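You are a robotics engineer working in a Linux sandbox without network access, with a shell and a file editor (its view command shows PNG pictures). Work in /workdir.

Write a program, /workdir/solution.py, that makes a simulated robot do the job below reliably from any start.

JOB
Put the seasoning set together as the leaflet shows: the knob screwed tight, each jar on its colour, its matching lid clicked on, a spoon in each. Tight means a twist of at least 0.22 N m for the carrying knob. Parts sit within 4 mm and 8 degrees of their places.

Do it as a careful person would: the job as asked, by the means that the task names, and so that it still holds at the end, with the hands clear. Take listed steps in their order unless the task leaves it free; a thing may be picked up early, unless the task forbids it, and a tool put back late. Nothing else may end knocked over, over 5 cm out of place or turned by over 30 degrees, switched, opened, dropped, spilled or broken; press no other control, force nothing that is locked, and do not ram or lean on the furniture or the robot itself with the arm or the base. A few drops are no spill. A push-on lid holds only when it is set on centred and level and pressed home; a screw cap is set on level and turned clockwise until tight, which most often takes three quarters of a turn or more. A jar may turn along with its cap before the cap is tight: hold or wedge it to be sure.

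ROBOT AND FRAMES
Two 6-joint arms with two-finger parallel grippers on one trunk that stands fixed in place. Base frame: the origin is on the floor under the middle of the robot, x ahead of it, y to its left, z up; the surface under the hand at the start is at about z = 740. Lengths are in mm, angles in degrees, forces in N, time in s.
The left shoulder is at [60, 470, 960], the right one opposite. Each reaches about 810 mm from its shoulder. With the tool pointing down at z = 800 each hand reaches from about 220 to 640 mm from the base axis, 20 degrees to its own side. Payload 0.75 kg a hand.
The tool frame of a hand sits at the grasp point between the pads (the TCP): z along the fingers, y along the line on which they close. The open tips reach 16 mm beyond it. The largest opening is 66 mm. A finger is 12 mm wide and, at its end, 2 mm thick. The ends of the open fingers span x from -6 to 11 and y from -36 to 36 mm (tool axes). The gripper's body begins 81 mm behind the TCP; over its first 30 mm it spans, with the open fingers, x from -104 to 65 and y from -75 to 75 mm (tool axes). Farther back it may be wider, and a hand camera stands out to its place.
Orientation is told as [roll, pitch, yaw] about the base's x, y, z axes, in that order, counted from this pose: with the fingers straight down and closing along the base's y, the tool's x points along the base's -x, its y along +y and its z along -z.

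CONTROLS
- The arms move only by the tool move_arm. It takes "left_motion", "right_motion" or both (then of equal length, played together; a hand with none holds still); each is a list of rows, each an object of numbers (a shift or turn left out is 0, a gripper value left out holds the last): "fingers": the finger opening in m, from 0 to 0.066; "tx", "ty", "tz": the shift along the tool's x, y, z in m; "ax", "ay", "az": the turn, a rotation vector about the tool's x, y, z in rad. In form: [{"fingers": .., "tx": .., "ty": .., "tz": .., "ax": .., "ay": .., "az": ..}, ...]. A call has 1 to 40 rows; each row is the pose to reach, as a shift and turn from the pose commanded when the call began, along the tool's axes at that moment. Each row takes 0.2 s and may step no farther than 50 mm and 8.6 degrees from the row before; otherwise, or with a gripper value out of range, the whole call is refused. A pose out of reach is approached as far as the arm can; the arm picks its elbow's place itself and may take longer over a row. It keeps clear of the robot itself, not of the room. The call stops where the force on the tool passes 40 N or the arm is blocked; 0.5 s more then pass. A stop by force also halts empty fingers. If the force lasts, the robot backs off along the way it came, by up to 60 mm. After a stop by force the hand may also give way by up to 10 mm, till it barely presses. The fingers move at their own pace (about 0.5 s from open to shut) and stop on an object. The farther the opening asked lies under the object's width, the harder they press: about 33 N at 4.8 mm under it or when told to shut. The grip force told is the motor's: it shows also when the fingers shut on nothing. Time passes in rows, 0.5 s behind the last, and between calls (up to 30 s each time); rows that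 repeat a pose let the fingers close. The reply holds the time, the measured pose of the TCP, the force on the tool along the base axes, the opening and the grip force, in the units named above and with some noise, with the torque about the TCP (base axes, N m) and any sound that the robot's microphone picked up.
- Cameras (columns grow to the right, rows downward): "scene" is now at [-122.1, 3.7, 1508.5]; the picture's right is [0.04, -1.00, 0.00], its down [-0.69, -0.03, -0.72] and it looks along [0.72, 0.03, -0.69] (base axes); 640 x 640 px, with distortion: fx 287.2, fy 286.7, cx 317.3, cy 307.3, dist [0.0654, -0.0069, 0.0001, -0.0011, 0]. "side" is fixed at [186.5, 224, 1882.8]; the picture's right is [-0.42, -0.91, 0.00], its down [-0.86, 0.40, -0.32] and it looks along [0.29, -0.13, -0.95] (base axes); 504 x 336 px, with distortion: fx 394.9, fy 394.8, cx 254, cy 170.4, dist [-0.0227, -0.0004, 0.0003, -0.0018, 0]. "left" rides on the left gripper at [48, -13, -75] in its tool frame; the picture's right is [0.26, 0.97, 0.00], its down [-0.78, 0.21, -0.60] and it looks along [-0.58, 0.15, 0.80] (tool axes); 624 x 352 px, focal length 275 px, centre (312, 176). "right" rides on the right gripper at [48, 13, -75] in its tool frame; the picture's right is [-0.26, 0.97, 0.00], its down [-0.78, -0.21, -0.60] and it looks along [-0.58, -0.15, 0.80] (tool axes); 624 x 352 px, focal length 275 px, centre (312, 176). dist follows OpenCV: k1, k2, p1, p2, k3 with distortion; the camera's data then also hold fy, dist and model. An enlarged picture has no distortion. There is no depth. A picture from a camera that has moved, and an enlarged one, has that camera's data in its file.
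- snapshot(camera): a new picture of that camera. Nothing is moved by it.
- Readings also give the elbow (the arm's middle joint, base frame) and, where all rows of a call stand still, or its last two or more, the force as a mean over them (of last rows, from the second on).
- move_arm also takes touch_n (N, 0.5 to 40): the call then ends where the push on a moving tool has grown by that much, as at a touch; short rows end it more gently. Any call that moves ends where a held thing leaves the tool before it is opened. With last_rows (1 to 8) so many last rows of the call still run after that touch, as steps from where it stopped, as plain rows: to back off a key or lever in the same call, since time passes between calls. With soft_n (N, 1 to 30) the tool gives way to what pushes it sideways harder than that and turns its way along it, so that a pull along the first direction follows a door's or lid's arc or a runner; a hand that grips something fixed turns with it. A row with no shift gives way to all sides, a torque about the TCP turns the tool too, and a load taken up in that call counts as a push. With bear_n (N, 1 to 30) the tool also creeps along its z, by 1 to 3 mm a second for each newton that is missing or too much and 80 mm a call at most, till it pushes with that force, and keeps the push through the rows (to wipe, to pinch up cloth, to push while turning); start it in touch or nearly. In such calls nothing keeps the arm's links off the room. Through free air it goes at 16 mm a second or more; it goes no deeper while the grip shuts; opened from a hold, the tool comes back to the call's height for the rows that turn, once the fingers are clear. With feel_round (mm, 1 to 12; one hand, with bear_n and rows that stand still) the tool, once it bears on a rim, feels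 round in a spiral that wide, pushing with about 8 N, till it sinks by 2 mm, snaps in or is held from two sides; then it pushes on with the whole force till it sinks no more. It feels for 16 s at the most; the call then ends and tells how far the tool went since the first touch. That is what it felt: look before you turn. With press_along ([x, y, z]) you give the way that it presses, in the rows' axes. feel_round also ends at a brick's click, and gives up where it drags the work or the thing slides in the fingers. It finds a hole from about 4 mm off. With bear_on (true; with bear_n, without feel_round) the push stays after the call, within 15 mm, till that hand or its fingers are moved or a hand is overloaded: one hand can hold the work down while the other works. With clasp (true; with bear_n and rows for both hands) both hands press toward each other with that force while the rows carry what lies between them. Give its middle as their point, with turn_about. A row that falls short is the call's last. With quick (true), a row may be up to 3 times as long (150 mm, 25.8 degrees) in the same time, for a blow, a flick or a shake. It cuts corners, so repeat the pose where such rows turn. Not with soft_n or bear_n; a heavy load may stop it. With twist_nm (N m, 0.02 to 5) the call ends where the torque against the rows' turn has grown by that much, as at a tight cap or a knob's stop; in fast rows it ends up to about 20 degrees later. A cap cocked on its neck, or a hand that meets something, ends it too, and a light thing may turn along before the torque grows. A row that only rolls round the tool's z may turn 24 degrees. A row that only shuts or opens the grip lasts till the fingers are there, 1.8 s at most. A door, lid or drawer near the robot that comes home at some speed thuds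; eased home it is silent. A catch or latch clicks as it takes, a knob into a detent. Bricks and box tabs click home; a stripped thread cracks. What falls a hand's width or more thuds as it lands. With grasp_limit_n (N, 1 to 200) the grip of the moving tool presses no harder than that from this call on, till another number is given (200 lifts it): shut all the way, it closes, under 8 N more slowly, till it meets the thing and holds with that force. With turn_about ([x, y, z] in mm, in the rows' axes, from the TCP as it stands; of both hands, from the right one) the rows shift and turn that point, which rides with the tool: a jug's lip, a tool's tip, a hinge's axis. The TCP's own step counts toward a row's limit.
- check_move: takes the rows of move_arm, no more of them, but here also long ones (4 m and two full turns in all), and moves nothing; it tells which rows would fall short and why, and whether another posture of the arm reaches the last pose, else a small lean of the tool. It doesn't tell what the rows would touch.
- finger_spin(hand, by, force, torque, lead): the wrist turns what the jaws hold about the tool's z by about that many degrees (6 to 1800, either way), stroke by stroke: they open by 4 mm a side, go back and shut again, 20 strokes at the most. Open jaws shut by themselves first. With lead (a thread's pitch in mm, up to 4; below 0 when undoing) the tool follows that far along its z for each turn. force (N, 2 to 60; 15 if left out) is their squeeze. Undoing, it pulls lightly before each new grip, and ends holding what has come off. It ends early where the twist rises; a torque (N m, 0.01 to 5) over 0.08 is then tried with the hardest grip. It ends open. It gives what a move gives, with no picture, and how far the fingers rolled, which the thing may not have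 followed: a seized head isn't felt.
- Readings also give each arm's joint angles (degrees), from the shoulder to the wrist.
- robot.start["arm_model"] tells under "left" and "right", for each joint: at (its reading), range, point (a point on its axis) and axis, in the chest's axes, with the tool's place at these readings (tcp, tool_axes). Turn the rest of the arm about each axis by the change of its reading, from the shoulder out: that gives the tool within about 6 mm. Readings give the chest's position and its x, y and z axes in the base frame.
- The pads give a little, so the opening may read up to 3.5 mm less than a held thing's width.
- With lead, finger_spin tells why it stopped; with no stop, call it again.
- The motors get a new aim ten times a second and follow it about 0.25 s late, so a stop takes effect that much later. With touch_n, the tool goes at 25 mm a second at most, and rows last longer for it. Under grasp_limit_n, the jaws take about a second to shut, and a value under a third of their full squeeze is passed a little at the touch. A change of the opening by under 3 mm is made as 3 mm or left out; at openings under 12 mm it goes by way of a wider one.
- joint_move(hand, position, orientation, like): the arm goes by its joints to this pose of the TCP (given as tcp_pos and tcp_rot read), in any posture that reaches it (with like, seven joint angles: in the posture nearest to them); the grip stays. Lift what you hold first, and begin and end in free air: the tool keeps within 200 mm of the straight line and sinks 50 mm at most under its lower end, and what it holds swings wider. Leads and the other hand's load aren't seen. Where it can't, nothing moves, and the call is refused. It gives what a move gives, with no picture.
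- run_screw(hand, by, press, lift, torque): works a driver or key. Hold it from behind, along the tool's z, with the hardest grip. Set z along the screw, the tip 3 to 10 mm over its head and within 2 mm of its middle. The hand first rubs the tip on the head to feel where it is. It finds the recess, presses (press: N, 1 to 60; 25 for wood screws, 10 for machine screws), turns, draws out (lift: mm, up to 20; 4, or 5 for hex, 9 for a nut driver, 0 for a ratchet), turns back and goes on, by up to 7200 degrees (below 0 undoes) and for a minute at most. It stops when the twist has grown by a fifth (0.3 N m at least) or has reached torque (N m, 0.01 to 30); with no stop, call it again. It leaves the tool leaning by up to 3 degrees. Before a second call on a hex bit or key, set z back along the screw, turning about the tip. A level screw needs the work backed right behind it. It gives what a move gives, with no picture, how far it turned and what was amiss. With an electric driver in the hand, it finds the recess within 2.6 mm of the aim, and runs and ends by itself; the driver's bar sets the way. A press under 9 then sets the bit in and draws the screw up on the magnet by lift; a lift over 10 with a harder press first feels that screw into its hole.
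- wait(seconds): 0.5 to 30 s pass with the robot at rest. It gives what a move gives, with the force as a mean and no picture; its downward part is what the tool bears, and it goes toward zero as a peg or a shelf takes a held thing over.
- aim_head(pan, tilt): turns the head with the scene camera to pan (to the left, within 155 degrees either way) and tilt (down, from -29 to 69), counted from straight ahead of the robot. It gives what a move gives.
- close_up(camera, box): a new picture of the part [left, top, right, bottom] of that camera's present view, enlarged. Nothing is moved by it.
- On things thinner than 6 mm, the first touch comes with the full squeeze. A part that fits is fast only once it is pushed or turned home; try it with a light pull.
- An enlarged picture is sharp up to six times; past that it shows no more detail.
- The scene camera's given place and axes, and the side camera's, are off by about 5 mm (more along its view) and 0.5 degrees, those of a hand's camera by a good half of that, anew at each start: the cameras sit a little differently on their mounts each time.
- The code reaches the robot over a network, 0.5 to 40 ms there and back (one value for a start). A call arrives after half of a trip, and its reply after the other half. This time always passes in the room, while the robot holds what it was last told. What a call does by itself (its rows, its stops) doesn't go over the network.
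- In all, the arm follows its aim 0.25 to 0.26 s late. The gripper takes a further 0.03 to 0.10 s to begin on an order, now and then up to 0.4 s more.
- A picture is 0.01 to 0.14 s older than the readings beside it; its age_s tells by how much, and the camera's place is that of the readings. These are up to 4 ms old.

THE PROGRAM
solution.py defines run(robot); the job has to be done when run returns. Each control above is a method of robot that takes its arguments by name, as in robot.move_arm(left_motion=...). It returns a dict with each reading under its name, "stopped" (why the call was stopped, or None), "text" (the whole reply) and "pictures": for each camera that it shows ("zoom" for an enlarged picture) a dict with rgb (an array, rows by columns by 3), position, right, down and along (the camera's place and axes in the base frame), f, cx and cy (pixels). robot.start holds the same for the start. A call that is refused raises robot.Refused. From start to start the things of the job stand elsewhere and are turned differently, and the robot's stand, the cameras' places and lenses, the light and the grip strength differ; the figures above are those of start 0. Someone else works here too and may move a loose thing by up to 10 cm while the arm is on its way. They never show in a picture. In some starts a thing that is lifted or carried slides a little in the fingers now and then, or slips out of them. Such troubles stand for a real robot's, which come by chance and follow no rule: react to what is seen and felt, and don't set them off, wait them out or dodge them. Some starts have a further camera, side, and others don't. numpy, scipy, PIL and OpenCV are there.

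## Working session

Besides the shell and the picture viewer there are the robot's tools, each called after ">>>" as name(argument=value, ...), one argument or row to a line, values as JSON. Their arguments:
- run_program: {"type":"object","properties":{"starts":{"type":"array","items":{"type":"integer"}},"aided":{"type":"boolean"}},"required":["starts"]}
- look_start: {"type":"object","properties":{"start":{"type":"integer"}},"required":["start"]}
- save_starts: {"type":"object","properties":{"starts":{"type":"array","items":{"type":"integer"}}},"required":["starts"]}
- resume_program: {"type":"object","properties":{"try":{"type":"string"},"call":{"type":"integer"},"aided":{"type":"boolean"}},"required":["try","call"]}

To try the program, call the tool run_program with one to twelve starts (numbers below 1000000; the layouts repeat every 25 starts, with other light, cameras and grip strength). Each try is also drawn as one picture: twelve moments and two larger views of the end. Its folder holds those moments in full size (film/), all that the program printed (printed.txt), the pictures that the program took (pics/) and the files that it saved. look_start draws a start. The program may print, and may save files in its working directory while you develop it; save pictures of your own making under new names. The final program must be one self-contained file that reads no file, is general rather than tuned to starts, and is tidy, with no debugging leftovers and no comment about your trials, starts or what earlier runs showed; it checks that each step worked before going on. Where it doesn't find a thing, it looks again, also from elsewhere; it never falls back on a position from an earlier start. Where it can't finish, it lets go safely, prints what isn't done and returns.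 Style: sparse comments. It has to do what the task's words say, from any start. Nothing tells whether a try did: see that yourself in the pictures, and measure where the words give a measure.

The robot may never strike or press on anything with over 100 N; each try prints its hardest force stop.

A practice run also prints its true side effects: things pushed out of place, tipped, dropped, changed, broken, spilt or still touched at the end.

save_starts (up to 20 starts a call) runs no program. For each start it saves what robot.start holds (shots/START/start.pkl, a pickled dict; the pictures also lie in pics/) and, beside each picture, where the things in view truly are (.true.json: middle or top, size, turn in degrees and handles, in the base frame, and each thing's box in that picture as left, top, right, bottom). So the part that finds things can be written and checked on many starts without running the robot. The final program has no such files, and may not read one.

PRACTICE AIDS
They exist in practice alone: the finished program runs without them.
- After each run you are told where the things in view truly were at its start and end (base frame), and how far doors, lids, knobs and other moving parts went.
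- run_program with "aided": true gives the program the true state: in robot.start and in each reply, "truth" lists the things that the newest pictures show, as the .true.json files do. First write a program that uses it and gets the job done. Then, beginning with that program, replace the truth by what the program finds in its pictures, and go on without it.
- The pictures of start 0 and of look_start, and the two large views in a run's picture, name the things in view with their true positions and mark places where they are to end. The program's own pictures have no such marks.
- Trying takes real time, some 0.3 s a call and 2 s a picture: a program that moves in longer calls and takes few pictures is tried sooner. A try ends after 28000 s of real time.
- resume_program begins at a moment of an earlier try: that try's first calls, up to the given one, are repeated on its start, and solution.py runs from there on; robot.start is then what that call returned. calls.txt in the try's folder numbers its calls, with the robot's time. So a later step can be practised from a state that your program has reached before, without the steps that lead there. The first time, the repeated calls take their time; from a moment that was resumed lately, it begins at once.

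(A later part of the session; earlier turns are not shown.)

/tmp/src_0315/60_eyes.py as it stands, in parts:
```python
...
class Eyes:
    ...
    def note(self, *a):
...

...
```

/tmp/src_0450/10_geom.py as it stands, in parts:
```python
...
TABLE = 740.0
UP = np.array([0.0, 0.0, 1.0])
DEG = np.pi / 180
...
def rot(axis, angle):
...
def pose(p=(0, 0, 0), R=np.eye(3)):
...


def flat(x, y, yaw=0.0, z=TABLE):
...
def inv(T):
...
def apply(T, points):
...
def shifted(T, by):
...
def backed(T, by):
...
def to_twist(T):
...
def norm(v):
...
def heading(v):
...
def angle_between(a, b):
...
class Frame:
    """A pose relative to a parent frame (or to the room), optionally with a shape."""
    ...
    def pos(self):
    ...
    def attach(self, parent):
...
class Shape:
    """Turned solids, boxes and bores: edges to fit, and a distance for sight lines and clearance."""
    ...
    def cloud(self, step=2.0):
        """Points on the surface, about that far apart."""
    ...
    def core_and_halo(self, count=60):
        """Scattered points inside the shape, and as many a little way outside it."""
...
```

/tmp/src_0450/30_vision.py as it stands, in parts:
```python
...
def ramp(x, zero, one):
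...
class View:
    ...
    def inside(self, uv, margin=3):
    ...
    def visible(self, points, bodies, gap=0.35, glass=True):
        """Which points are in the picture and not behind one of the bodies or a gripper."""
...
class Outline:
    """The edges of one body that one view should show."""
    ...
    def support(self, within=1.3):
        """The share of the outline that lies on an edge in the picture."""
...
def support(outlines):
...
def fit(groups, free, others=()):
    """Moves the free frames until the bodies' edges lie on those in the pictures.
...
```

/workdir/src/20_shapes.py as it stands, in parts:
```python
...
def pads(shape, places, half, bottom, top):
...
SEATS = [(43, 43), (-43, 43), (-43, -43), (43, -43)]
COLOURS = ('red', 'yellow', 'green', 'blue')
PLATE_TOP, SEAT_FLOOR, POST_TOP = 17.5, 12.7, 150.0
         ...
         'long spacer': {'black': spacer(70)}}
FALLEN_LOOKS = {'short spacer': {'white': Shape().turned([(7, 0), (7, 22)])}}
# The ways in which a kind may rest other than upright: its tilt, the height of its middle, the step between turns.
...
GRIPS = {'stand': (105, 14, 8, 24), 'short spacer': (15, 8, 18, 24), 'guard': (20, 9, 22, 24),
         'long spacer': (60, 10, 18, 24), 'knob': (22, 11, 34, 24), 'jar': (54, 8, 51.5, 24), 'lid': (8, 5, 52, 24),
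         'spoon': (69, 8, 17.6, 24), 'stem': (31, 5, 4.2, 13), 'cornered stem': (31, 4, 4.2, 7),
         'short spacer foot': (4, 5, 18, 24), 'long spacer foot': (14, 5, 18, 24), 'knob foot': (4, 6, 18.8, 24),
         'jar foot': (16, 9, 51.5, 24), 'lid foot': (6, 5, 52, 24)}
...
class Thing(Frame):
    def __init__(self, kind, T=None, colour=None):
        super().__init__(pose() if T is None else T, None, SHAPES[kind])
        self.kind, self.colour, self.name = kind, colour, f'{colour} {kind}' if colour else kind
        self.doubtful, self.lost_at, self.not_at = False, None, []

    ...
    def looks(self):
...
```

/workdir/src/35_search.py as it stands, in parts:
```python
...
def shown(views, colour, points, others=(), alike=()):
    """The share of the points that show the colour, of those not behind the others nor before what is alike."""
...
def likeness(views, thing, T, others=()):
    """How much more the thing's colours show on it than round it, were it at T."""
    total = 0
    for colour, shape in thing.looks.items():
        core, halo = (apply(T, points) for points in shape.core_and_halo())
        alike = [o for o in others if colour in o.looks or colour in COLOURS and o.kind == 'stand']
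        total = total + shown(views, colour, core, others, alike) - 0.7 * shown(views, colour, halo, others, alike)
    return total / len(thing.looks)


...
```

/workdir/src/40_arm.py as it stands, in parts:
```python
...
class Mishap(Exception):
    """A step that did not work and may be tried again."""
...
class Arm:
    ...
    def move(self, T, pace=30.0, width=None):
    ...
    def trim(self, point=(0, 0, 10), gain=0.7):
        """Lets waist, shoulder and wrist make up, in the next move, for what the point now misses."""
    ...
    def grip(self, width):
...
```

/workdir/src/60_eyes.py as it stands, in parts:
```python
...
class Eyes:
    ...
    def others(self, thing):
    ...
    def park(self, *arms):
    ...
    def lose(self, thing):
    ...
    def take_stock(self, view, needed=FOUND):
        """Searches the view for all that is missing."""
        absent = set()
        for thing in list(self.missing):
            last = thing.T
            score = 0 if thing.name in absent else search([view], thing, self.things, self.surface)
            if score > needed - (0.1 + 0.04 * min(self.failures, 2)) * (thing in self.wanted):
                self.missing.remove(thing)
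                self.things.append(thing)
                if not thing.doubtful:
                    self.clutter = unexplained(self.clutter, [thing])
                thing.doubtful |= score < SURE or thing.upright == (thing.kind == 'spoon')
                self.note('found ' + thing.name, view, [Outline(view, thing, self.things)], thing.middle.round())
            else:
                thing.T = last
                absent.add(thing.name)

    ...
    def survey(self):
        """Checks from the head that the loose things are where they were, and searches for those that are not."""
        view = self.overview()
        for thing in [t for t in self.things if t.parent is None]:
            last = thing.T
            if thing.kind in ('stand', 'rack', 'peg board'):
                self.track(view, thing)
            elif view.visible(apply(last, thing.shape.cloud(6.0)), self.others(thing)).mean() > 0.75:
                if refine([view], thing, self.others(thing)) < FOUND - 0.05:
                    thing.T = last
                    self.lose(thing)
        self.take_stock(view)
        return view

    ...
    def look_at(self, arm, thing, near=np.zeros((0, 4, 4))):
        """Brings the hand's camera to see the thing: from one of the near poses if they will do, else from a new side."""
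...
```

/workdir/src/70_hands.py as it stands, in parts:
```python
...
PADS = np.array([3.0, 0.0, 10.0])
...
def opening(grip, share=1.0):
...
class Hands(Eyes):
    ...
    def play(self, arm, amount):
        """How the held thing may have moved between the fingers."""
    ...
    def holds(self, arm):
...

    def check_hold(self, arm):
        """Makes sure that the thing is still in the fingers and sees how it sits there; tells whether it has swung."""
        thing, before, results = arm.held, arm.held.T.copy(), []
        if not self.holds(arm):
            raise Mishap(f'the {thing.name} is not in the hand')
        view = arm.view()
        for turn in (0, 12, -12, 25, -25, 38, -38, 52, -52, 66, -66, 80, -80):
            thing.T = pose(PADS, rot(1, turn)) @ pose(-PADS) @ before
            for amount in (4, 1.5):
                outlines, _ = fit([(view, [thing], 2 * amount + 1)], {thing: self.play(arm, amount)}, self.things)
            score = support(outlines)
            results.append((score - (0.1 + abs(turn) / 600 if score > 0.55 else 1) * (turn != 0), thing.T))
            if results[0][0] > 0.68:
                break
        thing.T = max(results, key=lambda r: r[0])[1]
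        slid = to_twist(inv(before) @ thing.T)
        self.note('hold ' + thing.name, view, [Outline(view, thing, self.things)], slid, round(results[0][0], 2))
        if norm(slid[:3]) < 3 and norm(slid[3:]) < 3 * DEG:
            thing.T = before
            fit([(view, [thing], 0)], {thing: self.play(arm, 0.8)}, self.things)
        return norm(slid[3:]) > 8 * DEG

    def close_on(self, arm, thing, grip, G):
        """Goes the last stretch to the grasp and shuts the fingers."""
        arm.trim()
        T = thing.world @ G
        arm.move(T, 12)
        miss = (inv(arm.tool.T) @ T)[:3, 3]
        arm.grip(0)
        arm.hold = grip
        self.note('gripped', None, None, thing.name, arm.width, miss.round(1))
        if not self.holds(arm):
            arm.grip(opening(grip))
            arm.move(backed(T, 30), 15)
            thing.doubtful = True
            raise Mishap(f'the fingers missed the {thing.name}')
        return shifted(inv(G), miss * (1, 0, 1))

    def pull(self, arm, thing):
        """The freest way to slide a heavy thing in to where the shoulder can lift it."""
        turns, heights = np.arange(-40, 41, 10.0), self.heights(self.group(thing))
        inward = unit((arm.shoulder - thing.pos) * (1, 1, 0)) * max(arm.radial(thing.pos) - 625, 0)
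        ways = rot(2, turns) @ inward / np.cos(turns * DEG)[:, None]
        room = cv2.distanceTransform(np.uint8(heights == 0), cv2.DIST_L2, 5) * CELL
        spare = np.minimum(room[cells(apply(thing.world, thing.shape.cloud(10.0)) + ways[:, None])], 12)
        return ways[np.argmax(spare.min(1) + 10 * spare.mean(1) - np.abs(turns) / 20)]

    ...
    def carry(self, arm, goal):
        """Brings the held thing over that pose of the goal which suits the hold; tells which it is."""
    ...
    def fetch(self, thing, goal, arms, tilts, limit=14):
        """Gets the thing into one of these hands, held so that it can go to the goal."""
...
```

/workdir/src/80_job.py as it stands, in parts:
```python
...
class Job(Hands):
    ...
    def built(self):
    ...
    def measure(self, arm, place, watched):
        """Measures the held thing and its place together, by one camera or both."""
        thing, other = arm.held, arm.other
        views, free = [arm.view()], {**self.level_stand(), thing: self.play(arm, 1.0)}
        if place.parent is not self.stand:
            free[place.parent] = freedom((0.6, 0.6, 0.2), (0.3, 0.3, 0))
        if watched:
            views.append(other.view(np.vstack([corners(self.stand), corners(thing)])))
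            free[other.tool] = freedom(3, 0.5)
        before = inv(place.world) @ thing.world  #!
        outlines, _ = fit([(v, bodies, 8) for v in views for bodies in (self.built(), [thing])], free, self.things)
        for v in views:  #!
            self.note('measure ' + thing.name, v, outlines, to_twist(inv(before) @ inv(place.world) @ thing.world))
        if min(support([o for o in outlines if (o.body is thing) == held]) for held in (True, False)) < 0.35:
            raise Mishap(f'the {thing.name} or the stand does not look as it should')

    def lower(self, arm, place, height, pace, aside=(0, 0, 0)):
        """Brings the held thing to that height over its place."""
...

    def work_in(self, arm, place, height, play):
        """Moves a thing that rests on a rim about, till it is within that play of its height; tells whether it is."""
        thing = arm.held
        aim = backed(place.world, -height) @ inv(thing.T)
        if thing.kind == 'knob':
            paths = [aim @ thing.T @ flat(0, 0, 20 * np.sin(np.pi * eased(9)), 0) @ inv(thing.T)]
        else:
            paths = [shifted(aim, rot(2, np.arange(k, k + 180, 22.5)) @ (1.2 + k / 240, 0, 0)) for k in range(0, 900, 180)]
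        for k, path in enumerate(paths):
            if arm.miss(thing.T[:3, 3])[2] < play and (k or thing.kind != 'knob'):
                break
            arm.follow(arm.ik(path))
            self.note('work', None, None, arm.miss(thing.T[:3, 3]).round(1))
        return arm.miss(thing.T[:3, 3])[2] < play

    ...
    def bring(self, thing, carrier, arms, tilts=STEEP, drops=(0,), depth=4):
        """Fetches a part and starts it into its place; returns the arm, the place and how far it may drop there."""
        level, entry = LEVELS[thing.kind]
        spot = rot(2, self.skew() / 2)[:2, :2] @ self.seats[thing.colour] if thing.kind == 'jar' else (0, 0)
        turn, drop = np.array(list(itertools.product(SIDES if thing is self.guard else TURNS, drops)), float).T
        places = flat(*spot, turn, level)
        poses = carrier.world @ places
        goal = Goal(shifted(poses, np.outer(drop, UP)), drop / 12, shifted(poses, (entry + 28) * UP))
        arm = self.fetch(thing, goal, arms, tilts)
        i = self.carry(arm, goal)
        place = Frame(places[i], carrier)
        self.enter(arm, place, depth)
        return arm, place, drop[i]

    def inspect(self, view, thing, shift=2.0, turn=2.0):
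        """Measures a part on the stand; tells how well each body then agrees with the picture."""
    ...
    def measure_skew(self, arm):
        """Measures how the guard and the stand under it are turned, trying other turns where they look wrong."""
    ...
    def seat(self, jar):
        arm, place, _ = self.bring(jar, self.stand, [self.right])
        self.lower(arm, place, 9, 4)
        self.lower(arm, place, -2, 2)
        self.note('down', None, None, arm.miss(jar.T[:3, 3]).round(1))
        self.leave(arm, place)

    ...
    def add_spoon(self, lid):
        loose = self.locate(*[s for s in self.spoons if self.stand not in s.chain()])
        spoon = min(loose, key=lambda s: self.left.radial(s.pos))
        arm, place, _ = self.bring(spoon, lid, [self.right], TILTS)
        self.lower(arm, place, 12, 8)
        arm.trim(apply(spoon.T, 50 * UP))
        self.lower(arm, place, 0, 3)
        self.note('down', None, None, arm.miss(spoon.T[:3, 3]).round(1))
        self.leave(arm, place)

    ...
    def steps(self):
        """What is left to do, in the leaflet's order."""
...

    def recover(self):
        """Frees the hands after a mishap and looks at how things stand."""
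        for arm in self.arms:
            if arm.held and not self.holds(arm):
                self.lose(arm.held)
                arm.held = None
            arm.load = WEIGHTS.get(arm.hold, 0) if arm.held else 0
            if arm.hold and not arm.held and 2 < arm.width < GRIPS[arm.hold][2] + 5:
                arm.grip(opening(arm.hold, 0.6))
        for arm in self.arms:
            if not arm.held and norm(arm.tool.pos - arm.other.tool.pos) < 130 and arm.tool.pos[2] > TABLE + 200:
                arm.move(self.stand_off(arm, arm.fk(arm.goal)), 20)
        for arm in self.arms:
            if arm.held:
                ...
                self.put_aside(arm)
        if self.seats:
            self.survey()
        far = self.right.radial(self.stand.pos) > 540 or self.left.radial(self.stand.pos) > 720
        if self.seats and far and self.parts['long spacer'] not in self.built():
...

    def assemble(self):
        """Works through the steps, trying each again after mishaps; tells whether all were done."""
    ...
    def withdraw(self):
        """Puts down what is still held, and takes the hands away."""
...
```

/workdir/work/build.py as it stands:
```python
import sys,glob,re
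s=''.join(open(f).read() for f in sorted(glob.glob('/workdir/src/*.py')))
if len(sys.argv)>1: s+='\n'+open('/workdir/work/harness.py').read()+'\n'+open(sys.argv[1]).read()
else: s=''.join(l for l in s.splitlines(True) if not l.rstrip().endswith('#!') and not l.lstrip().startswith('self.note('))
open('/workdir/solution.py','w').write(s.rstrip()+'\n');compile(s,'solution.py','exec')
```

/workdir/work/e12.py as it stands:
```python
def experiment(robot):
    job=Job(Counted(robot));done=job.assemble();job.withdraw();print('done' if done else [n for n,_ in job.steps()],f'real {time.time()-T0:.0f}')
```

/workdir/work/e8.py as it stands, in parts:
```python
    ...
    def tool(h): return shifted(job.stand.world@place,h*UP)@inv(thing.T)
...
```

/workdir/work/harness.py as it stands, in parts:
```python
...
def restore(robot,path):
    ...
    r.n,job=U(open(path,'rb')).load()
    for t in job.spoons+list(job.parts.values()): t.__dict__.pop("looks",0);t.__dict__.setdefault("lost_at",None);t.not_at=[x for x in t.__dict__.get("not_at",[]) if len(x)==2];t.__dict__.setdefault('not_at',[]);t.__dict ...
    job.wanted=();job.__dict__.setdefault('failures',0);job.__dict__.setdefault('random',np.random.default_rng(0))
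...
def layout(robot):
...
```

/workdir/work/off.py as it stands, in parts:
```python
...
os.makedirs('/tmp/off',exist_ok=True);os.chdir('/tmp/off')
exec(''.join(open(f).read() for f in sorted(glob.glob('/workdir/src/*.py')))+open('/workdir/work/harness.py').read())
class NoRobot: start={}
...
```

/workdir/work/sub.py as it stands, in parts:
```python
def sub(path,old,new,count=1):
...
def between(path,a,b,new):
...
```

```bash
cd /workdir && cat > /tmp/ed2.py <<'EOF'
import sys;sys.path.insert(0,'/workdir/work')
from sub import *
P,S,A,E,H,J=['/workdir/src/'+n for n in('20_shapes.py','35_search.py','40_arm.py','60_eyes.py','70_hands.py','80_job.py')]
between(H,"    def check_hold(self, arm):","    def close_on(",'''    def find_swing(self, arm, views):
        """Where a view does not bear out the hold, tries whether the thing has swung between the pads; tells if so."""
        thing, last = arm.held, arm.held.T

        def agreement():
            outlines = [Outline(view, thing, self.things) for view in views]
            return min(o.support() * ramp(o.view.inside(o.uv).sum(), 10, 35) for o in outlines)

        results = [(max(agreement() + 0.15, 0.65 - 0.15 * (len(views) > 1)), last)]
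        for turn in (10, -10, 20, -20, 32, -32, 45, -45, 60, -60) if agreement() < 0.45 - 0.1 * (len(views) > 1) else ():
            thing.T = pose(PADS, rot(1, turn)) @ pose(-PADS) @ last
            for amount in (4, 1.5):
                fit([(view, [thing], 2 * amount + 1) for view in views], {thing: self.play(arm, amount)}, self.things)
            results.append((agreement(), thing.T))
        thing.T = max(results, key=lambda r: r[0])[1]
        self.note('swing', None, None, np.round([r[0] for r in results], 2), to_twist(inv(last) @ thing.T)) if len(results) > 1 else 0  #!
        return thing.T is not last

    def check_hold(self, arm):
        """Makes sure that the thing is still in the fingers and sees how it sits there; tells whether it has swung."""
        thing, before = arm.held, arm.held.T.copy()
        if not self.holds(arm):
            raise Mishap(f'the {thing.name} is not in the hand')
        view = arm.view()
        outlines, _ = fit([(view, [thing], 9)], {thing: self.play(arm, 4)}, self.things)
        swung = self.find_swing(arm, [view])
        slid = to_twist(inv(before) @ thing.T)
        self.note('hold ' + thing.name, view, outlines, slid)
        if norm(slid[:3]) < 3 and norm(slid[3:]) < 3 * DEG:
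            thing.T = before
            fit([(view, [thing], 0)], {thing: self.play(arm, 0.8)}, self.things)
        return swung

''')
between(H,"    def close_on(","    def pull(",'''    def close_on(self, arm, thing, grip, G):
        """Goes the last stretch to the grasp and shuts the fingers; tries less deep if they meet a wider part."""
        arm.trim()
        for back in (0, 5):
            T = backed(thing.world @ G, back)
            arm.move(T, 12)
            miss = (inv(arm.tool.T) @ T)[:3, 3]
            arm.grip(0)
            arm.hold, width = grip, arm.width
            self.note('gripped', None, None, thing.name, arm.width, miss.round(1))
            if self.holds(arm):
                return shifted(inv(G), miss * (1, 0, 1))
            arm.grip(opening(grip))
            if not 0 < width - GRIPS[grip][2] < 9 or grip != 'spoon':
                break
        arm.move(backed(T, 30), 15)
        thing.doubtful = True
        raise Mishap(f'the fingers missed the {thing.name}')

''')
sub(P,"'spoon': (69, 8, 17.6, 24)","'spoon': (70, 7, 17.6, 24)")
sub(P,"FALLEN_LOOKS =","SEAT_PATCHES = pads(Shape(), SEATS, 25, 11, 18)\nFALLEN_LOOKS =")
sub(P,"self.doubtful, self.lost_at, self.not_at = False, None, []","self.doubtful, self.lost_at, self.not_at, self.place = False, None, [], None")
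sub(S,"""        alike = [o for o in others if colour in o.looks or colour in COLOURS and o.kind == 'stand']
""","""        alike = [o for o in others if colour in o.looks]
        alike += [Frame(o.world, None, SEAT_PATCHES) for o in others if colour in COLOURS and o.kind == 'stand']
""")
sub(J,"""        outlines, _ = fit([(v, bodies, 8) for v in views for bodies in (self.built(), [thing])], free, self.things)
""","""        groups = [(view, bodies, 8) for view in views for bodies in (self.built(), [thing])]
        outlines, _ = fit(groups, free, self.things)
        if self.find_swing(arm, views):
            outlines, _ = fit(groups, {**free, thing: self.play(arm, 1.0)}, self.things)
""")
sub(J,"""    def work_in(self""",'''    def sink(self, arm, place, *stages):
        """Lowers the held thing to each height at its pace, as long as it goes down freely."""
        for height, pace in stages:
            self.lower(arm, place, height, pace)
            self.note('down', None, None, height, arm.miss(arm.held.T[:3, 3]).round(1))
            if arm.miss(arm.held.T[:3, 3])[2] > 7:
                raise Mishap(f'the {arm.held.name} is held up on its way in')

    def work_in(self''')
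sub(J,"""        else:
            paths = [shifted(aim, rot(2, np.arange(k, k + 180, 22.5)) @ (1.2 + k / 240, 0, 0)) for k in range(0, 900, 180)]
""","""        else:
            paths = [shifted(aim, rot(2, np.arange(k, k + 180, 22.5)) @ (1.2 + k / 240, 0, 0))
                     for k in range(0, 900, 180) if thing.kind != 'spoon']
""")
sub(J,"""        self.lower(arm, place, 9, 4)
        self.lower(arm, place, -2, 2)
        self.note('down', None, None, arm.miss(jar.T[:3, 3]).round(1))
""","""        self.sink(arm, place, (9, 4), (-2, 2))
""")
sub(J,"""        self.lower(arm, place, 12, 8)
        arm.trim(apply(spoon.T, 50 * UP))
        self.lower(arm, place, 0, 3)
        self.note('down', None, None, arm.miss(spoon.T[:3, 3]).round(1))
""","""        self.sink(arm, place, (35, 5), (24, 5), (12, 5))
        arm.trim(apply(spoon.T, 50 * UP))
        self.sink(arm, place, (0, 3))
""")
sub(J,"""        arm = self.fetch(thing, goal, arms, tilts)
        i = self.carry(arm, goal)
""","""        arm = self.fetch(thing, goal, arms, tilts)
        thing.place = Frame(places[0], carrier)
        i = self.carry(arm, goal)
""")
sub(J,"""    def recover(self):
""",'''    def check_landing(self, thing):
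        """Sees whether a part that left the fingers near its place has dropped into it."""
        arm, place, scores = self.right, thing.place, []
        rests = backed(place.T, -{'knob': 7.5, 'lid': 2}.get(thing.kind, 0))
        self.park(arm.other)
        self.missing.remove(thing)
        self.things.append(thing)
        thing.T, thing.parent, thing.place = rests, place.parent, None
        with contextlib.suppress(Mishap):
            for _ in range(2):
                self.look_at(arm, thing)
                if thing is self.guard:
                    self.measure_skew(arm)
                view, (colour, shape) = arm.view(), next(iter(thing.looks.items()))
                score = self.inspect(view, thing)[thing]
                score += shown([view], colour, apply(thing.world, shape.core_and_halo()[0]), self.others(thing)) / 2
                scores.append(score * (norm((thing.T - rests)[:3, 3]) < 6.5 and angle_between(thing.T[:3, 2], UP) < 7))
                thing.T = pose(rests[:3, 3], rot(2, heading(thing.T[:3, 0])))
        self.note('landing', None, None, thing.name, np.round(scores, 2))
        if sum(scores) < 1.4:
            return self.lose(thing)
        thing.doubtful = False
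        if thing.kind == 'lid':
            thing.attach(place.parent if arm.clicked else None)

    def recover(self):
''')
sub(J,"""        if self.seats:
            self.survey()
""","""        for thing in [t for t in self.missing if t.place and norm((t.lost_at - t.place.pos)[:2]) < 100]:
            self.check_landing(thing)
        if self.seats:
            self.survey()
""")
sub('/workdir/work/harness.py',"""t.__dict__.setdefault('doubtful',False)""","""t.__dict__.setdefault('doubtful',False);t.__dict__.setdefault('place',None)""")
EOF
python3 /tmp/ed2.py && grep -n "lost_at" src/*.py
```

```text
src/20_shapes.py:86:        self.doubtful, self.lost_at, self.not_at, self.place = False, None, [], None
src/20_shapes.py:103:        far = 0 if self.lost_at is None else norm((self.middle - self.lost_at)[:2])
src/60_eyes.py:113:                each.doubtful, each.lost_at, each.not_at = True, each.middle, []
src/60_eyes.py:168:            if thing.lost_at is not None:
src/60_eyes.py:169:                worth += 0.3 * (norm((spots - thing.lost_at)[:, :2]) < 110)
src/80_job.py:26:            thing.doubtful, thing.lost_at, thing.not_at = False, None, []
src/80_job.py:465:        for thing in [t for t in self.missing if t.place and norm((t.lost_at - t.place.pos)[:2]) < 100]:
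```

```bash
cd /workdir && cat > /tmp/ed3.py <<'EOF'
import sys;sys.path.insert(0,'/workdir/work')
from sub import *
P,S,A,E,H,J=['/workdir/src/'+n for n in('20_shapes.py','35_search.py','40_arm.py','60_eyes.py','70_hands.py','80_job.py')]
sub(J,"thing.T, thing.parent, thing.place = rests, place.parent, None","thing.T, thing.parent = rests, place.parent")
sub(J,"""        for thing in [t for t in self.missing if t.place and norm((t.lost_at - t.place.pos)[:2]) < 100]:
            self.check_landing(thing)
""","""        for thing in list(self.missing):
            if thing.place and thing.lost_at is not None and norm((thing.lost_at - thing.place.pos)[:2]) < 100:
                self.check_landing(thing)
""")
sub(E,"""            elif view.visible(apply(last, thing.shape.cloud(6.0)), self.others(thing)).mean() > 0.75:""",
"""            elif thing.pos[2] < TABLE + 50 and view.visible(apply(last, thing.shape.cloud(6.0)), self.others(thing)).mean() > 0.75:""")
EOF
python3 /tmp/ed3.py; cat > work/e17.py <<'EOF'
def experiment(robot):
    s=layout(robot) if 0 else None
    x=robot.start['t']
    run,tag,col=('039_start26','rec2','red') if abs(x-685.8)<3 else ('039_start30','rec3','yellow')
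    job=restore(robot,f'/workdir/runs/{run}/cp_{tag}.pkl')
    job.parts[col+' jar'].place=Frame(flat(*job.seats[col],0,SEAT_FLOOR),job.stand)
    job.failures=1;job.recover()
    print([n for n,_ in job.steps()][:2])
    done=job.assemble();job.withdraw();print(done)
EOF
python3 work/build.py work/e17.py
```

```text
(no output)
```

>>> resume_program(
  try="039_start26",
  call=420,
  aided=true,
)

```text
start 26: the program ran to its end; ended at 1285 s after 392 calls; force stops 0; side effects: none; picture: runs/040_start26/film.png
truly, at the start (base frame, mm): seasoning stand base middle [535.0, -48.0, 815.0], turned 21.0 degrees; short spacer middle [395.0, 107.0, 751.0], turned 85.0 degrees; jar guard middle [535.0, 181.0, 754.0], turned 86.0 degrees; long spacer middle [652.0, 329.0, 775.0], turned 82.0 degrees; red spoon jar middle [587.0, -206.0, 775.0], turned -98.0 degrees; stopper spoon middle [366.0, 26.0, 755.0], turned -153.0 degrees; yellow spoon jar middle [334.0, -173.0, 775.0], turned -168.0 degrees; stopper spoon middle [368.0, 199.0, 756.0], turned -20.0 degrees; green spoon jar middle [443.0, -207.0, 775.0], turned 65.0 degrees; stopper spoon middle [518.0, 380.0, 756.0], turned 23.0 degrees; blue spoon jar middle [351.0, -62.0, 775.0], turned 97.0 degrees; stopper spoon middle [413.0, 238.0, 755.0], turned -168.0 degrees; carrying knob middle [300.0, 5.0, 756.0], turned 178.0 degrees; red jar lid middle [382.0, -333.0, 747.0], turned 36.0 degrees; yellow jar lid middle [289.0, -450.0, 747.0], turned 9.0 degrees; green jar lid middle [427.0, -417.0, 747.0], turned 97.0 degrees
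truly, at the end (base frame, mm): seasoning stand base middle [352.0, -129.0, 815.0], turned 95.0 degrees; short spacer middle [352.0, -128.0, 769.0], turned 67.0 degrees; jar guard middle [352.0, -129.0, 794.0], turned 95.0 degrees; long spacer middle [352.0, -129.0, 843.0], turned -18.0 degrees; red spoon jar middle [400.0, -167.0, 788.0], turned -29.0 degrees; stopper spoon middle [315.0, -176.0, 813.0], turned -51.0 degrees; yellow spoon jar middle [391.0, -82.0, 788.0], turned 48.0 degrees; stopper spoon middle [399.0, -167.0, 813.0], turned -18.0 degrees; green spoon jar middle [305.0, -89.0, 788.0], turned 9.0 degrees; stopper spoon middle [391.0, -82.0, 813.0], turned -16.0 degrees; blue spoon jar middle [315.0, -175.0, 788.0], turned 103.0 degrees; stopper spoon middle [304.0, -90.0, 813.0], turned -43.0 degrees; carrying knob middle [352.0, -129.0, 894.0], turned 114.0 degrees; red jar lid middle [400.0, -167.0, 821.0], turned -4.0 degrees; yellow jar lid middle [391.0, -82.0, 821.0], turned 96.0 degrees; green jar lid middle [305.0, -89.0, 821.0], turned 177.0 degrees
  [420] ['yellow jar', 'green jar']
True
```

```bash
cd /workdir && grep "landing\|swing\|gripped spoon\|hold spoon" runs/040_start26/log.txt | cut -c1-130; head -12 runs/040_start26/log.txt | cut -c1-150; grep -n -A12 "FAILED" runs/039_start26/log.txt | sed -n 1,16p | cut -c1-150
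```

```text
[427] landing red jar [1.   0.74]
[633] gripped spoon 2.9 [ 0.9 -0.6 -0.5]
[635] hold spoon 0.69 [-3.6 -0.6  0.4 -1.1 -1.2  0. ]
[637] hold spoon 0.59 [-2.1 -0.1 -1.1 -0.1  0.4  0. ]
[645] gripped spoon 16.6 [-0.2  0.1  1.3]
[650] hold spoon 0.86 [-0.6  0.3  3.2  0.3  0.7 -0. ]
[652] hold spoon 0.88 [-0.5  0.3 -0.3  0.1  0.3  0. ]
[678] gripped spoon 2.9 [0.9 0.1 0.9]
[680] hold spoon 0.86 [-11.4   0.7  -1.8  -0.5   5.    0. ]
[682] hold spoon 0.82 [-1.   0.  -0.4 -0.1  0.4 -0. ]
[690] gripped spoon 16.6 [2.  0.2 2.3]
[695] hold spoon 0.67 [ 3.5 -0.9  0.2 -1.1 -3.8 -0. ]
[697] hold spoon 0.6 [ 0.9  0.1 -0.9 -0.1 -1.1 -0. ]
[721] gripped spoon 2.9 [-0.2  0.8  1.2]
[723] hold spoon 0.63 [-0.5 -0.1  0.   0.2 -0.3 -0. ]
[725] hold spoon 0.62 [ 0.2 -0.1 -0.   0.  -0.2 -0. ]
[733] gripped spoon 16.6 [-0.6  0.2  1.3]
[738] hold spoon 0.88 [-1.4 -0.2  2.9 -0.2  1.5 -0. ]
[740] hold spoon 0.93 [-0.5 -0.   0.2 -0.1  0.3 -0. ]
[765] gripped spoon 2.9 [ 0.4 -0.   1.6]
[767] hold spoon 0.73 [-1.1 -0.2  0.5  0.1 -1.1 -0. ]
[769] hold spoon 0.69 [-0.9 -0.3  0.1 -0.2  0.1  0. ]
[777] gripped spoon 16.6 [ 1.  -0.5  1.6]
[782] hold spoon 0.66 [0.2 0.1 3.8 0.1 0.3 0. ]
[784] hold spoon 0.69 [-1.   0.1 -1.  -0.   0.5  0. ]
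** recover
== rec1 call 420 t=685.8 real=413 incalls=0
   true stand [ 352. -129.   95.] est [ 354.3 -124.9]
[424] inspect red jar 0.61 0.78 0.67 0.8 0.79 0.79 [-1.  -0.3 -2.6 -0.1  0.2  0. ]
[427] inspect red jar 0.66 0.77 0.82 0.83 0.66 0.66 [-1.5 -0.6  1.7 -1.  -1.5  0. ]
[427] landing red jar [1.   0.74]
[440] examine yellow jar 0.55 0.53 [ 242. -200.  775.] [0. 0. 1.]
[440] examine yellow jar 0.11 0.53 [ 242. -200.  775.] [0. 0. 1.]
[440] fetch yellow jar ('right', 3.8, array([ 0.14,  0.11, -0.98]))
[442] sight yellow jar 0.65 [ 0.4 -0.9 -1.2]
[444] sight yellow jar 0.68 [ 0.4  0.5 -0.6]
[447] gripped yellow jar 50.4 [-0.5 -1.3  0.8]
88:** FAILED Mishap('the left arm did not get through: stopped in row 3 (left hand): the held thing left the tool; the commanded pose is now the measu
89-** recover
90-== rec1 call 203 t=372.9 real=389 incalls=269
91-[213] found guard 0.89 [533. 187. 754.]
92-[213] fetch guard ('left', 4.6, array([ 0.22, -0.54, -0.81]))
93-[215] sight guard 0.91 [ 1.6 -1.3 -2. ]
94-[217] sight guard 0.91 [ 0.5 -0.1  0.4]
95-[220] gripped guard 19.4 [ 0.3 -1.1  0.2]
96-[222] hold guard 0.92 [-0.5  0.7  0.5 -0.4  0.3 -0.3] 0.92
97-[224] hold guard 0.86 [-0.1  0.1  0.1  0.  -0.   0. ] 0.85
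98-[227] measure guard 0.0 0.86 [-1.3  0.5  0.9 -0.1 -0.3 -0.2]
99-[227] measure guard 0.88 0.57 0.9 [-1.3  0.5  0.9 -0.1 -0.3 -0.2]
100-[228] stage 16 [-3.  -0.8  0.1]
--
186:** FAILED Mishap('the red jar is not in the hand')
187-** recover
```

```bash
cd /workdir && python3 work/build.py work/e12.py
```

```text
(no output)
```

>>> run_program(
  starts=[55,63,64,61,50,52],
  aided=true,
)

```text
start 55: the program ran to its end; ended at 1308 s after 895 calls; force stops 0; side effects: none; picture: runs/041_start55/film.png
truly, at the start (base frame, mm): seasoning stand base middle [563.0, -4.0, 815.0], turned 79.0 degrees; short spacer middle [338.0, 98.0, 751.0], turned 155.0 degrees; jar guard middle [507.0, 207.0, 754.0], turned -85.0 degrees; long spacer middle [314.0, 43.0, 775.0], turned -92.0 degrees; red spoon jar middle [532.0, -231.0, 775.0], turned 6.0 degrees; stopper spoon middle [420.0, 446.0, 755.0], turned 20.0 degrees; yellow spoon jar middle [517.0, -368.0, 775.0], turned 143.0 degrees; stopper spoon middle [659.0, 155.0, 756.0], turned -90.0 degrees; green spoon jar middle [687.0, -253.0, 775.0], turned -3.0 degrees; stopper spoon middle [460.0, 504.0, 755.0], turned 137.0 degrees; blue spoon jar middle [693.0, -174.0, 775.0], turned 129.0 degrees; stopper spoon middle [684.0, 343.0, 755.0], turned -63.0 degrees; carrying knob middle [312.0, -45.0, 756.0], turned -23.0 degrees; red jar lid middle [408.0, 35.0, 747.0], turned -123.0 degrees; yellow jar lid middle [348.0, -365.0, 747.0], turned -114.0 degrees; green jar lid middle [411.0, -119.0, 747.0], turned -176.0 degrees
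truly, at the end (base frame, mm): seasoning stand base middle [390.0, -104.0, 815.0], turned 4.0 degrees; jar guard middle [390.0, -105.0, 794.0], turned -176.0 degrees; long spacer middle [390.0, -105.0, 843.0], turned -107.0 degrees; red spoon jar middle [351.0, -150.0, 788.0], turned 25.0 degrees; stopper spoon middle [351.0, -150.0, 813.0], turned -22.0 degrees; yellow spoon jar middle [436.0, -144.0, 788.0], turned -108.0 degrees; stopper spoon middle [343.0, -64.0, 813.0], turned -4.0 degrees; green spoon jar middle [429.0, -59.0, 788.0], turned -151.0 degrees; stopper spoon middle [436.0, -143.0, 813.0], turned -14.0 degrees; blue spoon jar middle [344.0, -64.0, 788.0], turned -8.0 degrees; stopper spoon middle [430.0, -60.0, 813.0], turned -74.0 degrees; carrying knob middle [390.0, -104.0, 894.0], turned -54.0 degrees; red jar lid middle [351.0, -150.0, 821.0], turned -156.0 degrees; yellow jar lid middle [436.0, -144.0, 821.0], turned -117.0 degrees; green jar lid middle [429.0, -59.0, 821.0], turned 1.0 degrees; blue jar lid middle [344.0, -64.0, 821.0], turned -92.0 degrees
Trouble with green jar: the green jar is held up on its way in.
  [439] Trouble with blue jar: the blue jar is held up on its way in.
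  [521] Trouble with green lid: the green lid does not snap on.
  [643] done real 1489

start 63: the program ran to its end; ended at 1222 s after 786 calls; force stops 0; side effects: none; picture: runs/041_start63/film.png
truly, at the start (base frame, mm): seasoning stand base middle [529.0, -70.0, 815.0], turned 2.0 degrees; short spacer middle [299.0, 11.0, 751.0], turned -10.0 degrees; jar guard middle [450.0, 135.0, 754.0], turned -170.0 degrees; long spacer middle [541.0, 435.0, 775.0], turned 29.0 degrees; red spoon jar middle [608.0, -243.0, 775.0], turned -1.0 degrees; stopper spoon middle [610.0, 205.0, 756.0], turned -97.0 degrees; yellow spoon jar middle [384.0, -259.0, 775.0], turned 3.0 degrees; stopper spoon middle [617.0, 386.0, 755.0], turned 133.0 degrees; green spoon jar middle [298.0, -333.0, 775.0], turned -35.0 degrees; stopper spoon middle [597.0, 95.0, 756.0], turned 42.0 degrees; blue spoon jar middle [505.0, -228.0, 775.0], turned -120.0 degrees; stopper spoon middle [281.0, 402.0, 755.0], turned -30.0 degrees; carrying knob middle [249.0, 92.0, 756.0], turned 98.0 degrees; red jar lid middle [374.0, -76.0, 747.0], turned 3.0 degrees; yellow jar lid middle [425.0, -364.0, 747.0], turned 4.0 degrees; green jar lid middle [287.0, -95.0, 747.0], turned 79.0 degrees
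truly, at the end (base frame, mm): seasoning stand base middle [382.0, -116.0, 815.0], turned -24.0 degrees; jar guard middle [382.0, -116.0, 794.0], turned 65.0 degrees; long spacer middle [382.0, -116.0, 843.0], turned -94.0 degrees; red spoon jar middle [326.0, -136.0, 788.0], turned 27.0 degrees; stopper spoon middle [362.0, -58.0, 813.0], turned -5.0 degrees; yellow spoon jar middle [404.0, -172.0, 788.0], turned 32.0 degrees; stopper spoon middle [403.0, -172.0, 813.0], turned 96.0 degrees; green spoon jar middle [440.0, -94.0, 788.0], turned -33.0 degrees; stopper spoon middle [440.0, -94.0, 813.0], turned 64.0 degrees; blue spoon jar middle [361.0, -58.0, 788.0], turned 156.0 degrees; stopper spoon middle [325.0, -136.0, 813.0], turned 47.0 degrees; carrying knob middle [382.0, -116.0, 894.0], turned 89.0 degrees; red jar lid middle [326.0, -136.0, 821.0], turned 1.0 degrees; yellow jar lid middle [404.0, -172.0, 821.0], turned -66.0 degrees; green jar lid middle [440.0, -94.0, 821.0], turned -21.0 degrees; blue jar lid middle [361.0, -58.0, 821.0], turned 52.0 degrees
Trouble with green jar: the green jar is not where it was.
  [394] Trouble with green jar: the green jar is held up on its way in.
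  [429] done real 1382

start 64: the program ran to its end; ended at 1564 s after 1017 calls; force stops 0; side effects: none; picture: runs/041_start64/film.png
truly, at the start (base frame, mm): seasoning stand base middle [504.0, -57.0, 815.0], turned -88.0 degrees; short spacer middle [269.0, 307.0, 751.0], turned -89.0 degrees; jar guard middle [495.0, 179.0, 754.0], turned -91.0 degrees; long spacer middle [307.0, 262.0, 775.0], turned 35.0 degrees; red spoon jar middle [289.0, -98.0, 775.0], turned -165.0 degrees; stopper spoon middle [586.0, 330.0, 755.0], turned -172.0 degrees; yellow spoon jar middle [322.0, -396.0, 775.0], turned 52.0 degrees; stopper spoon middle [409.0, 396.0, 755.0], turned -133.0 degrees; green spoon jar middle [386.0, -231.0, 775.0], turned -160.0 degrees; stopper spoon middle [634.0, 231.0, 756.0], turned 73.0 degrees; blue spoon jar middle [536.0, -313.0, 775.0], turned -161.0 degrees; stopper spoon middle [617.0, 145.0, 755.0], turned -2.0 degrees; carrying knob middle [370.0, 221.0, 756.0], turned -94.0 degrees; red jar lid middle [285.0, -258.0, 747.0], turned 1.0 degrees; yellow jar lid middle [446.0, -443.0, 747.0], turned 63.0 degrees; green jar lid middle [646.0, -126.0, 747.0], turned 168.0 degrees
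truly, at the end (base frame, mm): seasoning stand base middle [354.0, -85.0, 815.0], turned 4.0 degrees; short spacer middle [355.0, -85.0, 769.0], turned -99.0 degrees; jar guard middle [354.0, -85.0, 794.0], turned -176.0 degrees; long spacer middle [354.0, -85.0, 843.0], turned 120.0 degrees; red spoon jar middle [315.0, -130.0, 788.0], turned -146.0 degrees; stopper spoon middle [401.0, -125.0, 813.0], turned -111.0 degrees; yellow spoon jar middle [401.0, -124.0, 788.0], turned 153.0 degrees; stopper spoon middle [315.0, -130.0, 813.0], turned -57.0 degrees; green spoon jar middle [394.0, -39.0, 788.0], turned -21.0 degrees; stopper spoon middle [394.0, -39.0, 813.0], turned 79.0 degrees; blue spoon jar middle [307.0, -46.0, 788.0], turned 147.0 degrees; stopper spoon middle [307.0, -47.0, 813.0], turned 60.0 degrees; carrying knob middle [354.0, -85.0, 894.0], turned 117.0 degrees; red jar lid middle [315.0, -130.0, 821.0], turned 20.0 degrees; yellow jar lid middle [401.0, -124.0, 821.0], turned 74.0 degrees; green jar lid middle [394.0, -39.0, 821.0], turned 145.0 degrees
Trouble with finding the stand: the things do not look right from the left hand.
  [30] [182] STOP stopped in row 5 (left hand): the held thing left the tool; the commanded pose is now the 
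Trouble with short spacer: the left arm did not get through: stopped in row 5 (left hand): the held thing left the tool; the commanded pose is now the measured one.
  [183] Trouble with short spacer: the short spacer cannot be taken where it is.
  [197] Trouble with short spacer: the short spacer cannot be taken where it is.
  [210] Trouble with short spacer: the fingers missed the short spacer.
  [231] Trouble with short spacer: the short spacer cannot be taken where it is.
  [249] Trouble with short spacer: the short spacer cannot be taken where it is.
  [264] [346] STOP stopped in row 5 (left hand): the held thing left the tool; the commanded pose is now the 
Trouble with guard: the left arm did not get through: stopped in row 5 (left hand): the held thing left the tool; the commanded pose is now the measured one.
  [347] Trouble with green lid: the green lid cannot be taken where it is.
  [732] Trouble with green lid: the green lid cannot be taken where it is.
  [748] done real 1716

start 61: the program ran to its end; ended at 1214 s after 785 calls; force stops 0; side effects: none; picture: runs/041_start61/film.png
truly, at the start (base frame, mm): seasoning stand base middle [508.0, 53.0, 815.0], turned 91.0 degrees; short spacer middle [280.0, -44.0, 751.0], turned 5.0 degrees; jar guard middle [536.0, 287.0, 754.0], turned -109.0 degrees; long spacer middle [263.0, 283.0, 775.0], turned 161.0 degrees; red spoon jar middle [628.0, -103.0, 775.0], turned 161.0 degrees; stopper spoon middle [339.0, 363.0, 756.0], turned -85.0 degrees; yellow spoon jar middle [586.0, -192.0, 775.0], turned -55.0 degrees; stopper spoon middle [574.0, 549.0, 755.0], turned -102.0 degrees; green spoon jar middle [398.0, -296.0, 775.0], turned -103.0 degrees; stopper spoon middle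 [281.0, 418.0, 755.0], turned -3.0 degrees; blue spoon jar middle [443.0, -176.0, 775.0], turned -88.0 degrees; stopper spoon middle [372.0, 264.0, 755.0], turned 166.0 degrees; carrying knob middle [357.0, 145.0, 756.0], turned 85.0 degrees; red jar lid middle [351.0, -8.0, 747.0], turned 78.0 degrees; yellow jar lid middle [321.0, -144.0, 747.0], turned -72.0 degrees; green jar lid middle [420.0, -379.0, 747.0], turned -74.0 degrees
truly, at the end (base frame, mm): seasoning stand base middle [378.0, -119.0, 815.0], turned 145.0 degrees; short spacer middle [378.0, -118.0, 769.0], turned -67.0 degrees; jar guard middle [378.0, -118.0, 794.0], turned 145.0 degrees; long spacer middle [378.0, -118.0, 843.0], turned 107.0 degrees; red spoon jar middle [439.0, -107.0, 788.0], turned -92.0 degrees; stopper spoon middle [368.0, -59.0, 813.0], turned -33.0 degrees; yellow spoon jar middle [368.0, -58.0, 788.0], turned -135.0 degrees; stopper spoon middle [389.0, -178.0, 813.0], turned -27.0 degrees; green spoon jar middle [318.0, -129.0, 788.0], turned -84.0 degrees; stopper spoon middle [438.0, -108.0, 813.0], turned -17.0 degrees; blue spoon jar middle [388.0, -177.0, 788.0], turned -63.0 degrees; stopper spoon middle [318.0, -129.0, 813.0], turned -78.0 degrees; carrying knob middle [378.0, -119.0, 894.0], turned 31.0 degrees; red jar lid middle [439.0, -107.0, 821.0], turned 4.0 degrees; yellow jar lid middle [368.0, -58.0, 821.0], turned -2.0 degrees; green jar lid middle [318.0, -129.0, 821.0], turned -48.0 degrees
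Trouble with green jar: the green jar is not where it seemed to be.
  [428] done real 1369

start 50: the program ran to its end; ended at 1275 s after 803 calls; force stops 0; side effects: cruet jar yellow broken; picture: runs/041_start50/film.png
truly, at the start (base frame, mm): seasoning stand base middle [511.0, -15.0, 815.0], turned -89.0 degrees; short spacer middle [308.0, -146.0, 751.0], turned -127.0 degrees; jar guard middle [517.0, 187.0, 754.0], turned -4.0 degrees; long spacer middle [343.0, -76.0, 775.0], turned 94.0 degrees; red spoon jar middle [432.0, -365.0, 775.0], turned 132.0 degrees; stopper spoon middle [563.0, 540.0, 755.0], turned -12.0 degrees; yellow spoon jar middle [343.0, 2.0, 775.0], turned 177.0 degrees; stopper spoon middle [420.0, 459.0, 756.0], turned 104.0 degrees; green spoon jar middle [683.0, -83.0, 775.0], turned -24.0 degrees; stopper spoon middle [633.0, 348.0, 756.0], turned -24.0 degrees; blue spoon jar middle [622.0, -203.0, 775.0], turned -167.0 degrees; stopper spoon middle [675.0, 294.0, 755.0], turned -111.0 degrees; carrying knob middle [375.0, 78.0, 756.0], turned -19.0 degrees; red jar lid middle [525.0, -178.0, 747.0], turned 104.0 degrees; yellow jar lid middle [331.0, -388.0, 747.0], turned -106.0 degrees; green jar lid middle [637.0, -342.0, 747.0], turned 119.0 degrees
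truly, at the end (base frame, mm): seasoning stand base middle [394.0, -111.0, 815.0], turned -84.0 degrees; short spacer middle [395.0, -111.0, 769.0], turned 120.0 degrees; jar guard middle [394.0, -111.0, 794.0], turned -85.0 degrees; long spacer middle [394.0, -111.0, 843.0], turned 83.0 degrees; red spoon jar middle [348.0, -73.0, 788.0], turned 101.0 degrees; stopper spoon middle [563.0, 540.0, 755.0], turned -12.0 degrees; yellow spoon jar middle [-9028.0, 3181.0, -59992.0], turned -48.0 degrees; stopper spoon middle [420.0, 459.0, 756.0], turned 104.0 degrees; green spoon jar middle [683.0, -83.0, 775.0], turned -24.0 degrees; stopper spoon middle [633.0, 348.0, 756.0], turned -24.0 degrees; blue spoon jar middle [596.0, -265.0, 775.0], turned -172.0 degrees; stopper spoon middle [675.0, 294.0, 755.0], turned -111.0 degrees; carrying knob middle [394.0, -111.0, 894.0], turned -27.0 degrees; red jar lid middle [507.0, -282.0, 747.0], turned 119.0 degrees; yellow jar lid middle [331.0, -388.0, 747.0], turned -106.0 degrees; green jar lid middle [637.0, -342.0, 747.0], turned 119.0 degrees
[92] STOP stopped in row 8 (right hand): the held thing left the tool; the commanded pose is now the
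Trouble with moving the stand: the right arm did not get through: stopped in row 8 (right hand): the held thing left the tool; the commanded pose is now the measured one.
  [93] [94] SOUND crash
Trouble with yellow jar: the yellow jar is nowhere to be seen.
  [470] Trouble with yellow jar: the yellow jar is nowhere to be seen.
  [526] Trouble with yellow jar: the yellow jar is nowhere to be seen.
  [582] Trouble with yellow jar: the yellow jar is nowhere to be seen.
  [636] Trouble with yellow jar: the yellow jar is nowhere to be seen.
  [692] Trouble with yellow jar: the yellow jar is nowhere to be seen.
  [748] Trouble with yellow jar: the yellow jar is nowhere to be seen.
['yellow jar', 'green jar', 'blue jar', 'red lid', 'yellow lid', 'green lid', 'blue lid', 'spoon in the red jar', 'spoon in the yellow jar', 'spoon in the green jar', 'spoon in the blue jar'] real 1310

start 52: the program ran to its end; ended at 1221 s after 792 calls; force stops 0; side effects: none; picture: runs/041_start52/film.png
truly, at the start (base frame, mm): seasoning stand base middle [524.0, 28.0, 815.0], turned 85.0 degrees; short spacer middle [359.0, 131.0, 751.0], turned 134.0 degrees; jar guard middle [474.0, 301.0, 754.0], turned -90.0 degrees; long spacer middle [617.0, 330.0, 775.0], turned -145.0 degrees; red spoon jar middle [519.0, -160.0, 775.0], turned -54.0 degrees; stopper spoon middle [373.0, 441.0, 786.0], turned 121.0 degrees; yellow spoon jar middle [362.0, -178.0, 775.0], turned -22.0 degrees; stopper spoon middle [364.0, 489.0, 755.0], turned -170.0 degrees; green spoon jar middle [631.0, -276.0, 775.0], turned -104.0 degrees; stopper spoon middle [551.0, 171.0, 755.0], turned -10.0 degrees; blue spoon jar middle [361.0, -346.0, 775.0], turned -176.0 degrees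; stopper spoon middle [353.0, 377.0, 755.0], turned 83.0 degrees; carrying knob middle [294.0, 130.0, 756.0], turned -174.0 degrees; red jar lid middle [292.0, -2.0, 747.0], turned 179.0 degrees; yellow jar lid middle [481.0, -313.0, 747.0], turned -86.0 degrees; green jar lid middle [387.0, -82.0, 747.0], turned -103.0 degrees
truly, at the end (base frame, mm): seasoning stand base middle [370.0, -136.0, 815.0], turned -7.0 degrees; short spacer middle [369.0, -136.0, 769.0], turned 105.0 degrees; jar guard middle [369.0, -136.0, 794.0], turned 82.0 degrees; long spacer middle [369.0, -137.0, 843.0], turned 144.0 degrees; red spoon jar middle [321.0, -172.0, 788.0], turned -82.0 degrees; stopper spoon middle [416.0, -100.0, 813.0], turned -93.0 degrees; yellow spoon jar middle [407.0, -185.0, 788.0], turned 55.0 degrees; stopper spoon middle [407.0, -184.0, 813.0], turned -48.0 degrees; green spoon jar middle [417.0, -99.0, 788.0], turned 77.0 degrees; stopper spoon middle [331.0, -87.0, 813.0], turned -49.0 degrees; blue spoon jar middle [331.0, -87.0, 788.0], turned 141.0 degrees; stopper spoon middle [320.0, -172.0, 813.0], turned 44.0 degrees; carrying knob middle [370.0, -136.0, 894.0], turned 176.0 degrees; red jar lid middle [321.0, -172.0, 821.0], turned 166.0 degrees; yellow jar lid middle [407.0, -185.0, 821.0], turned -107.0 degrees; green jar lid middle [417.0, -99.0, 821.0], turned -168.0 degrees
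Trouble with spoon in the green jar: the spoon is not where it was.
  [682] done real 1370
```

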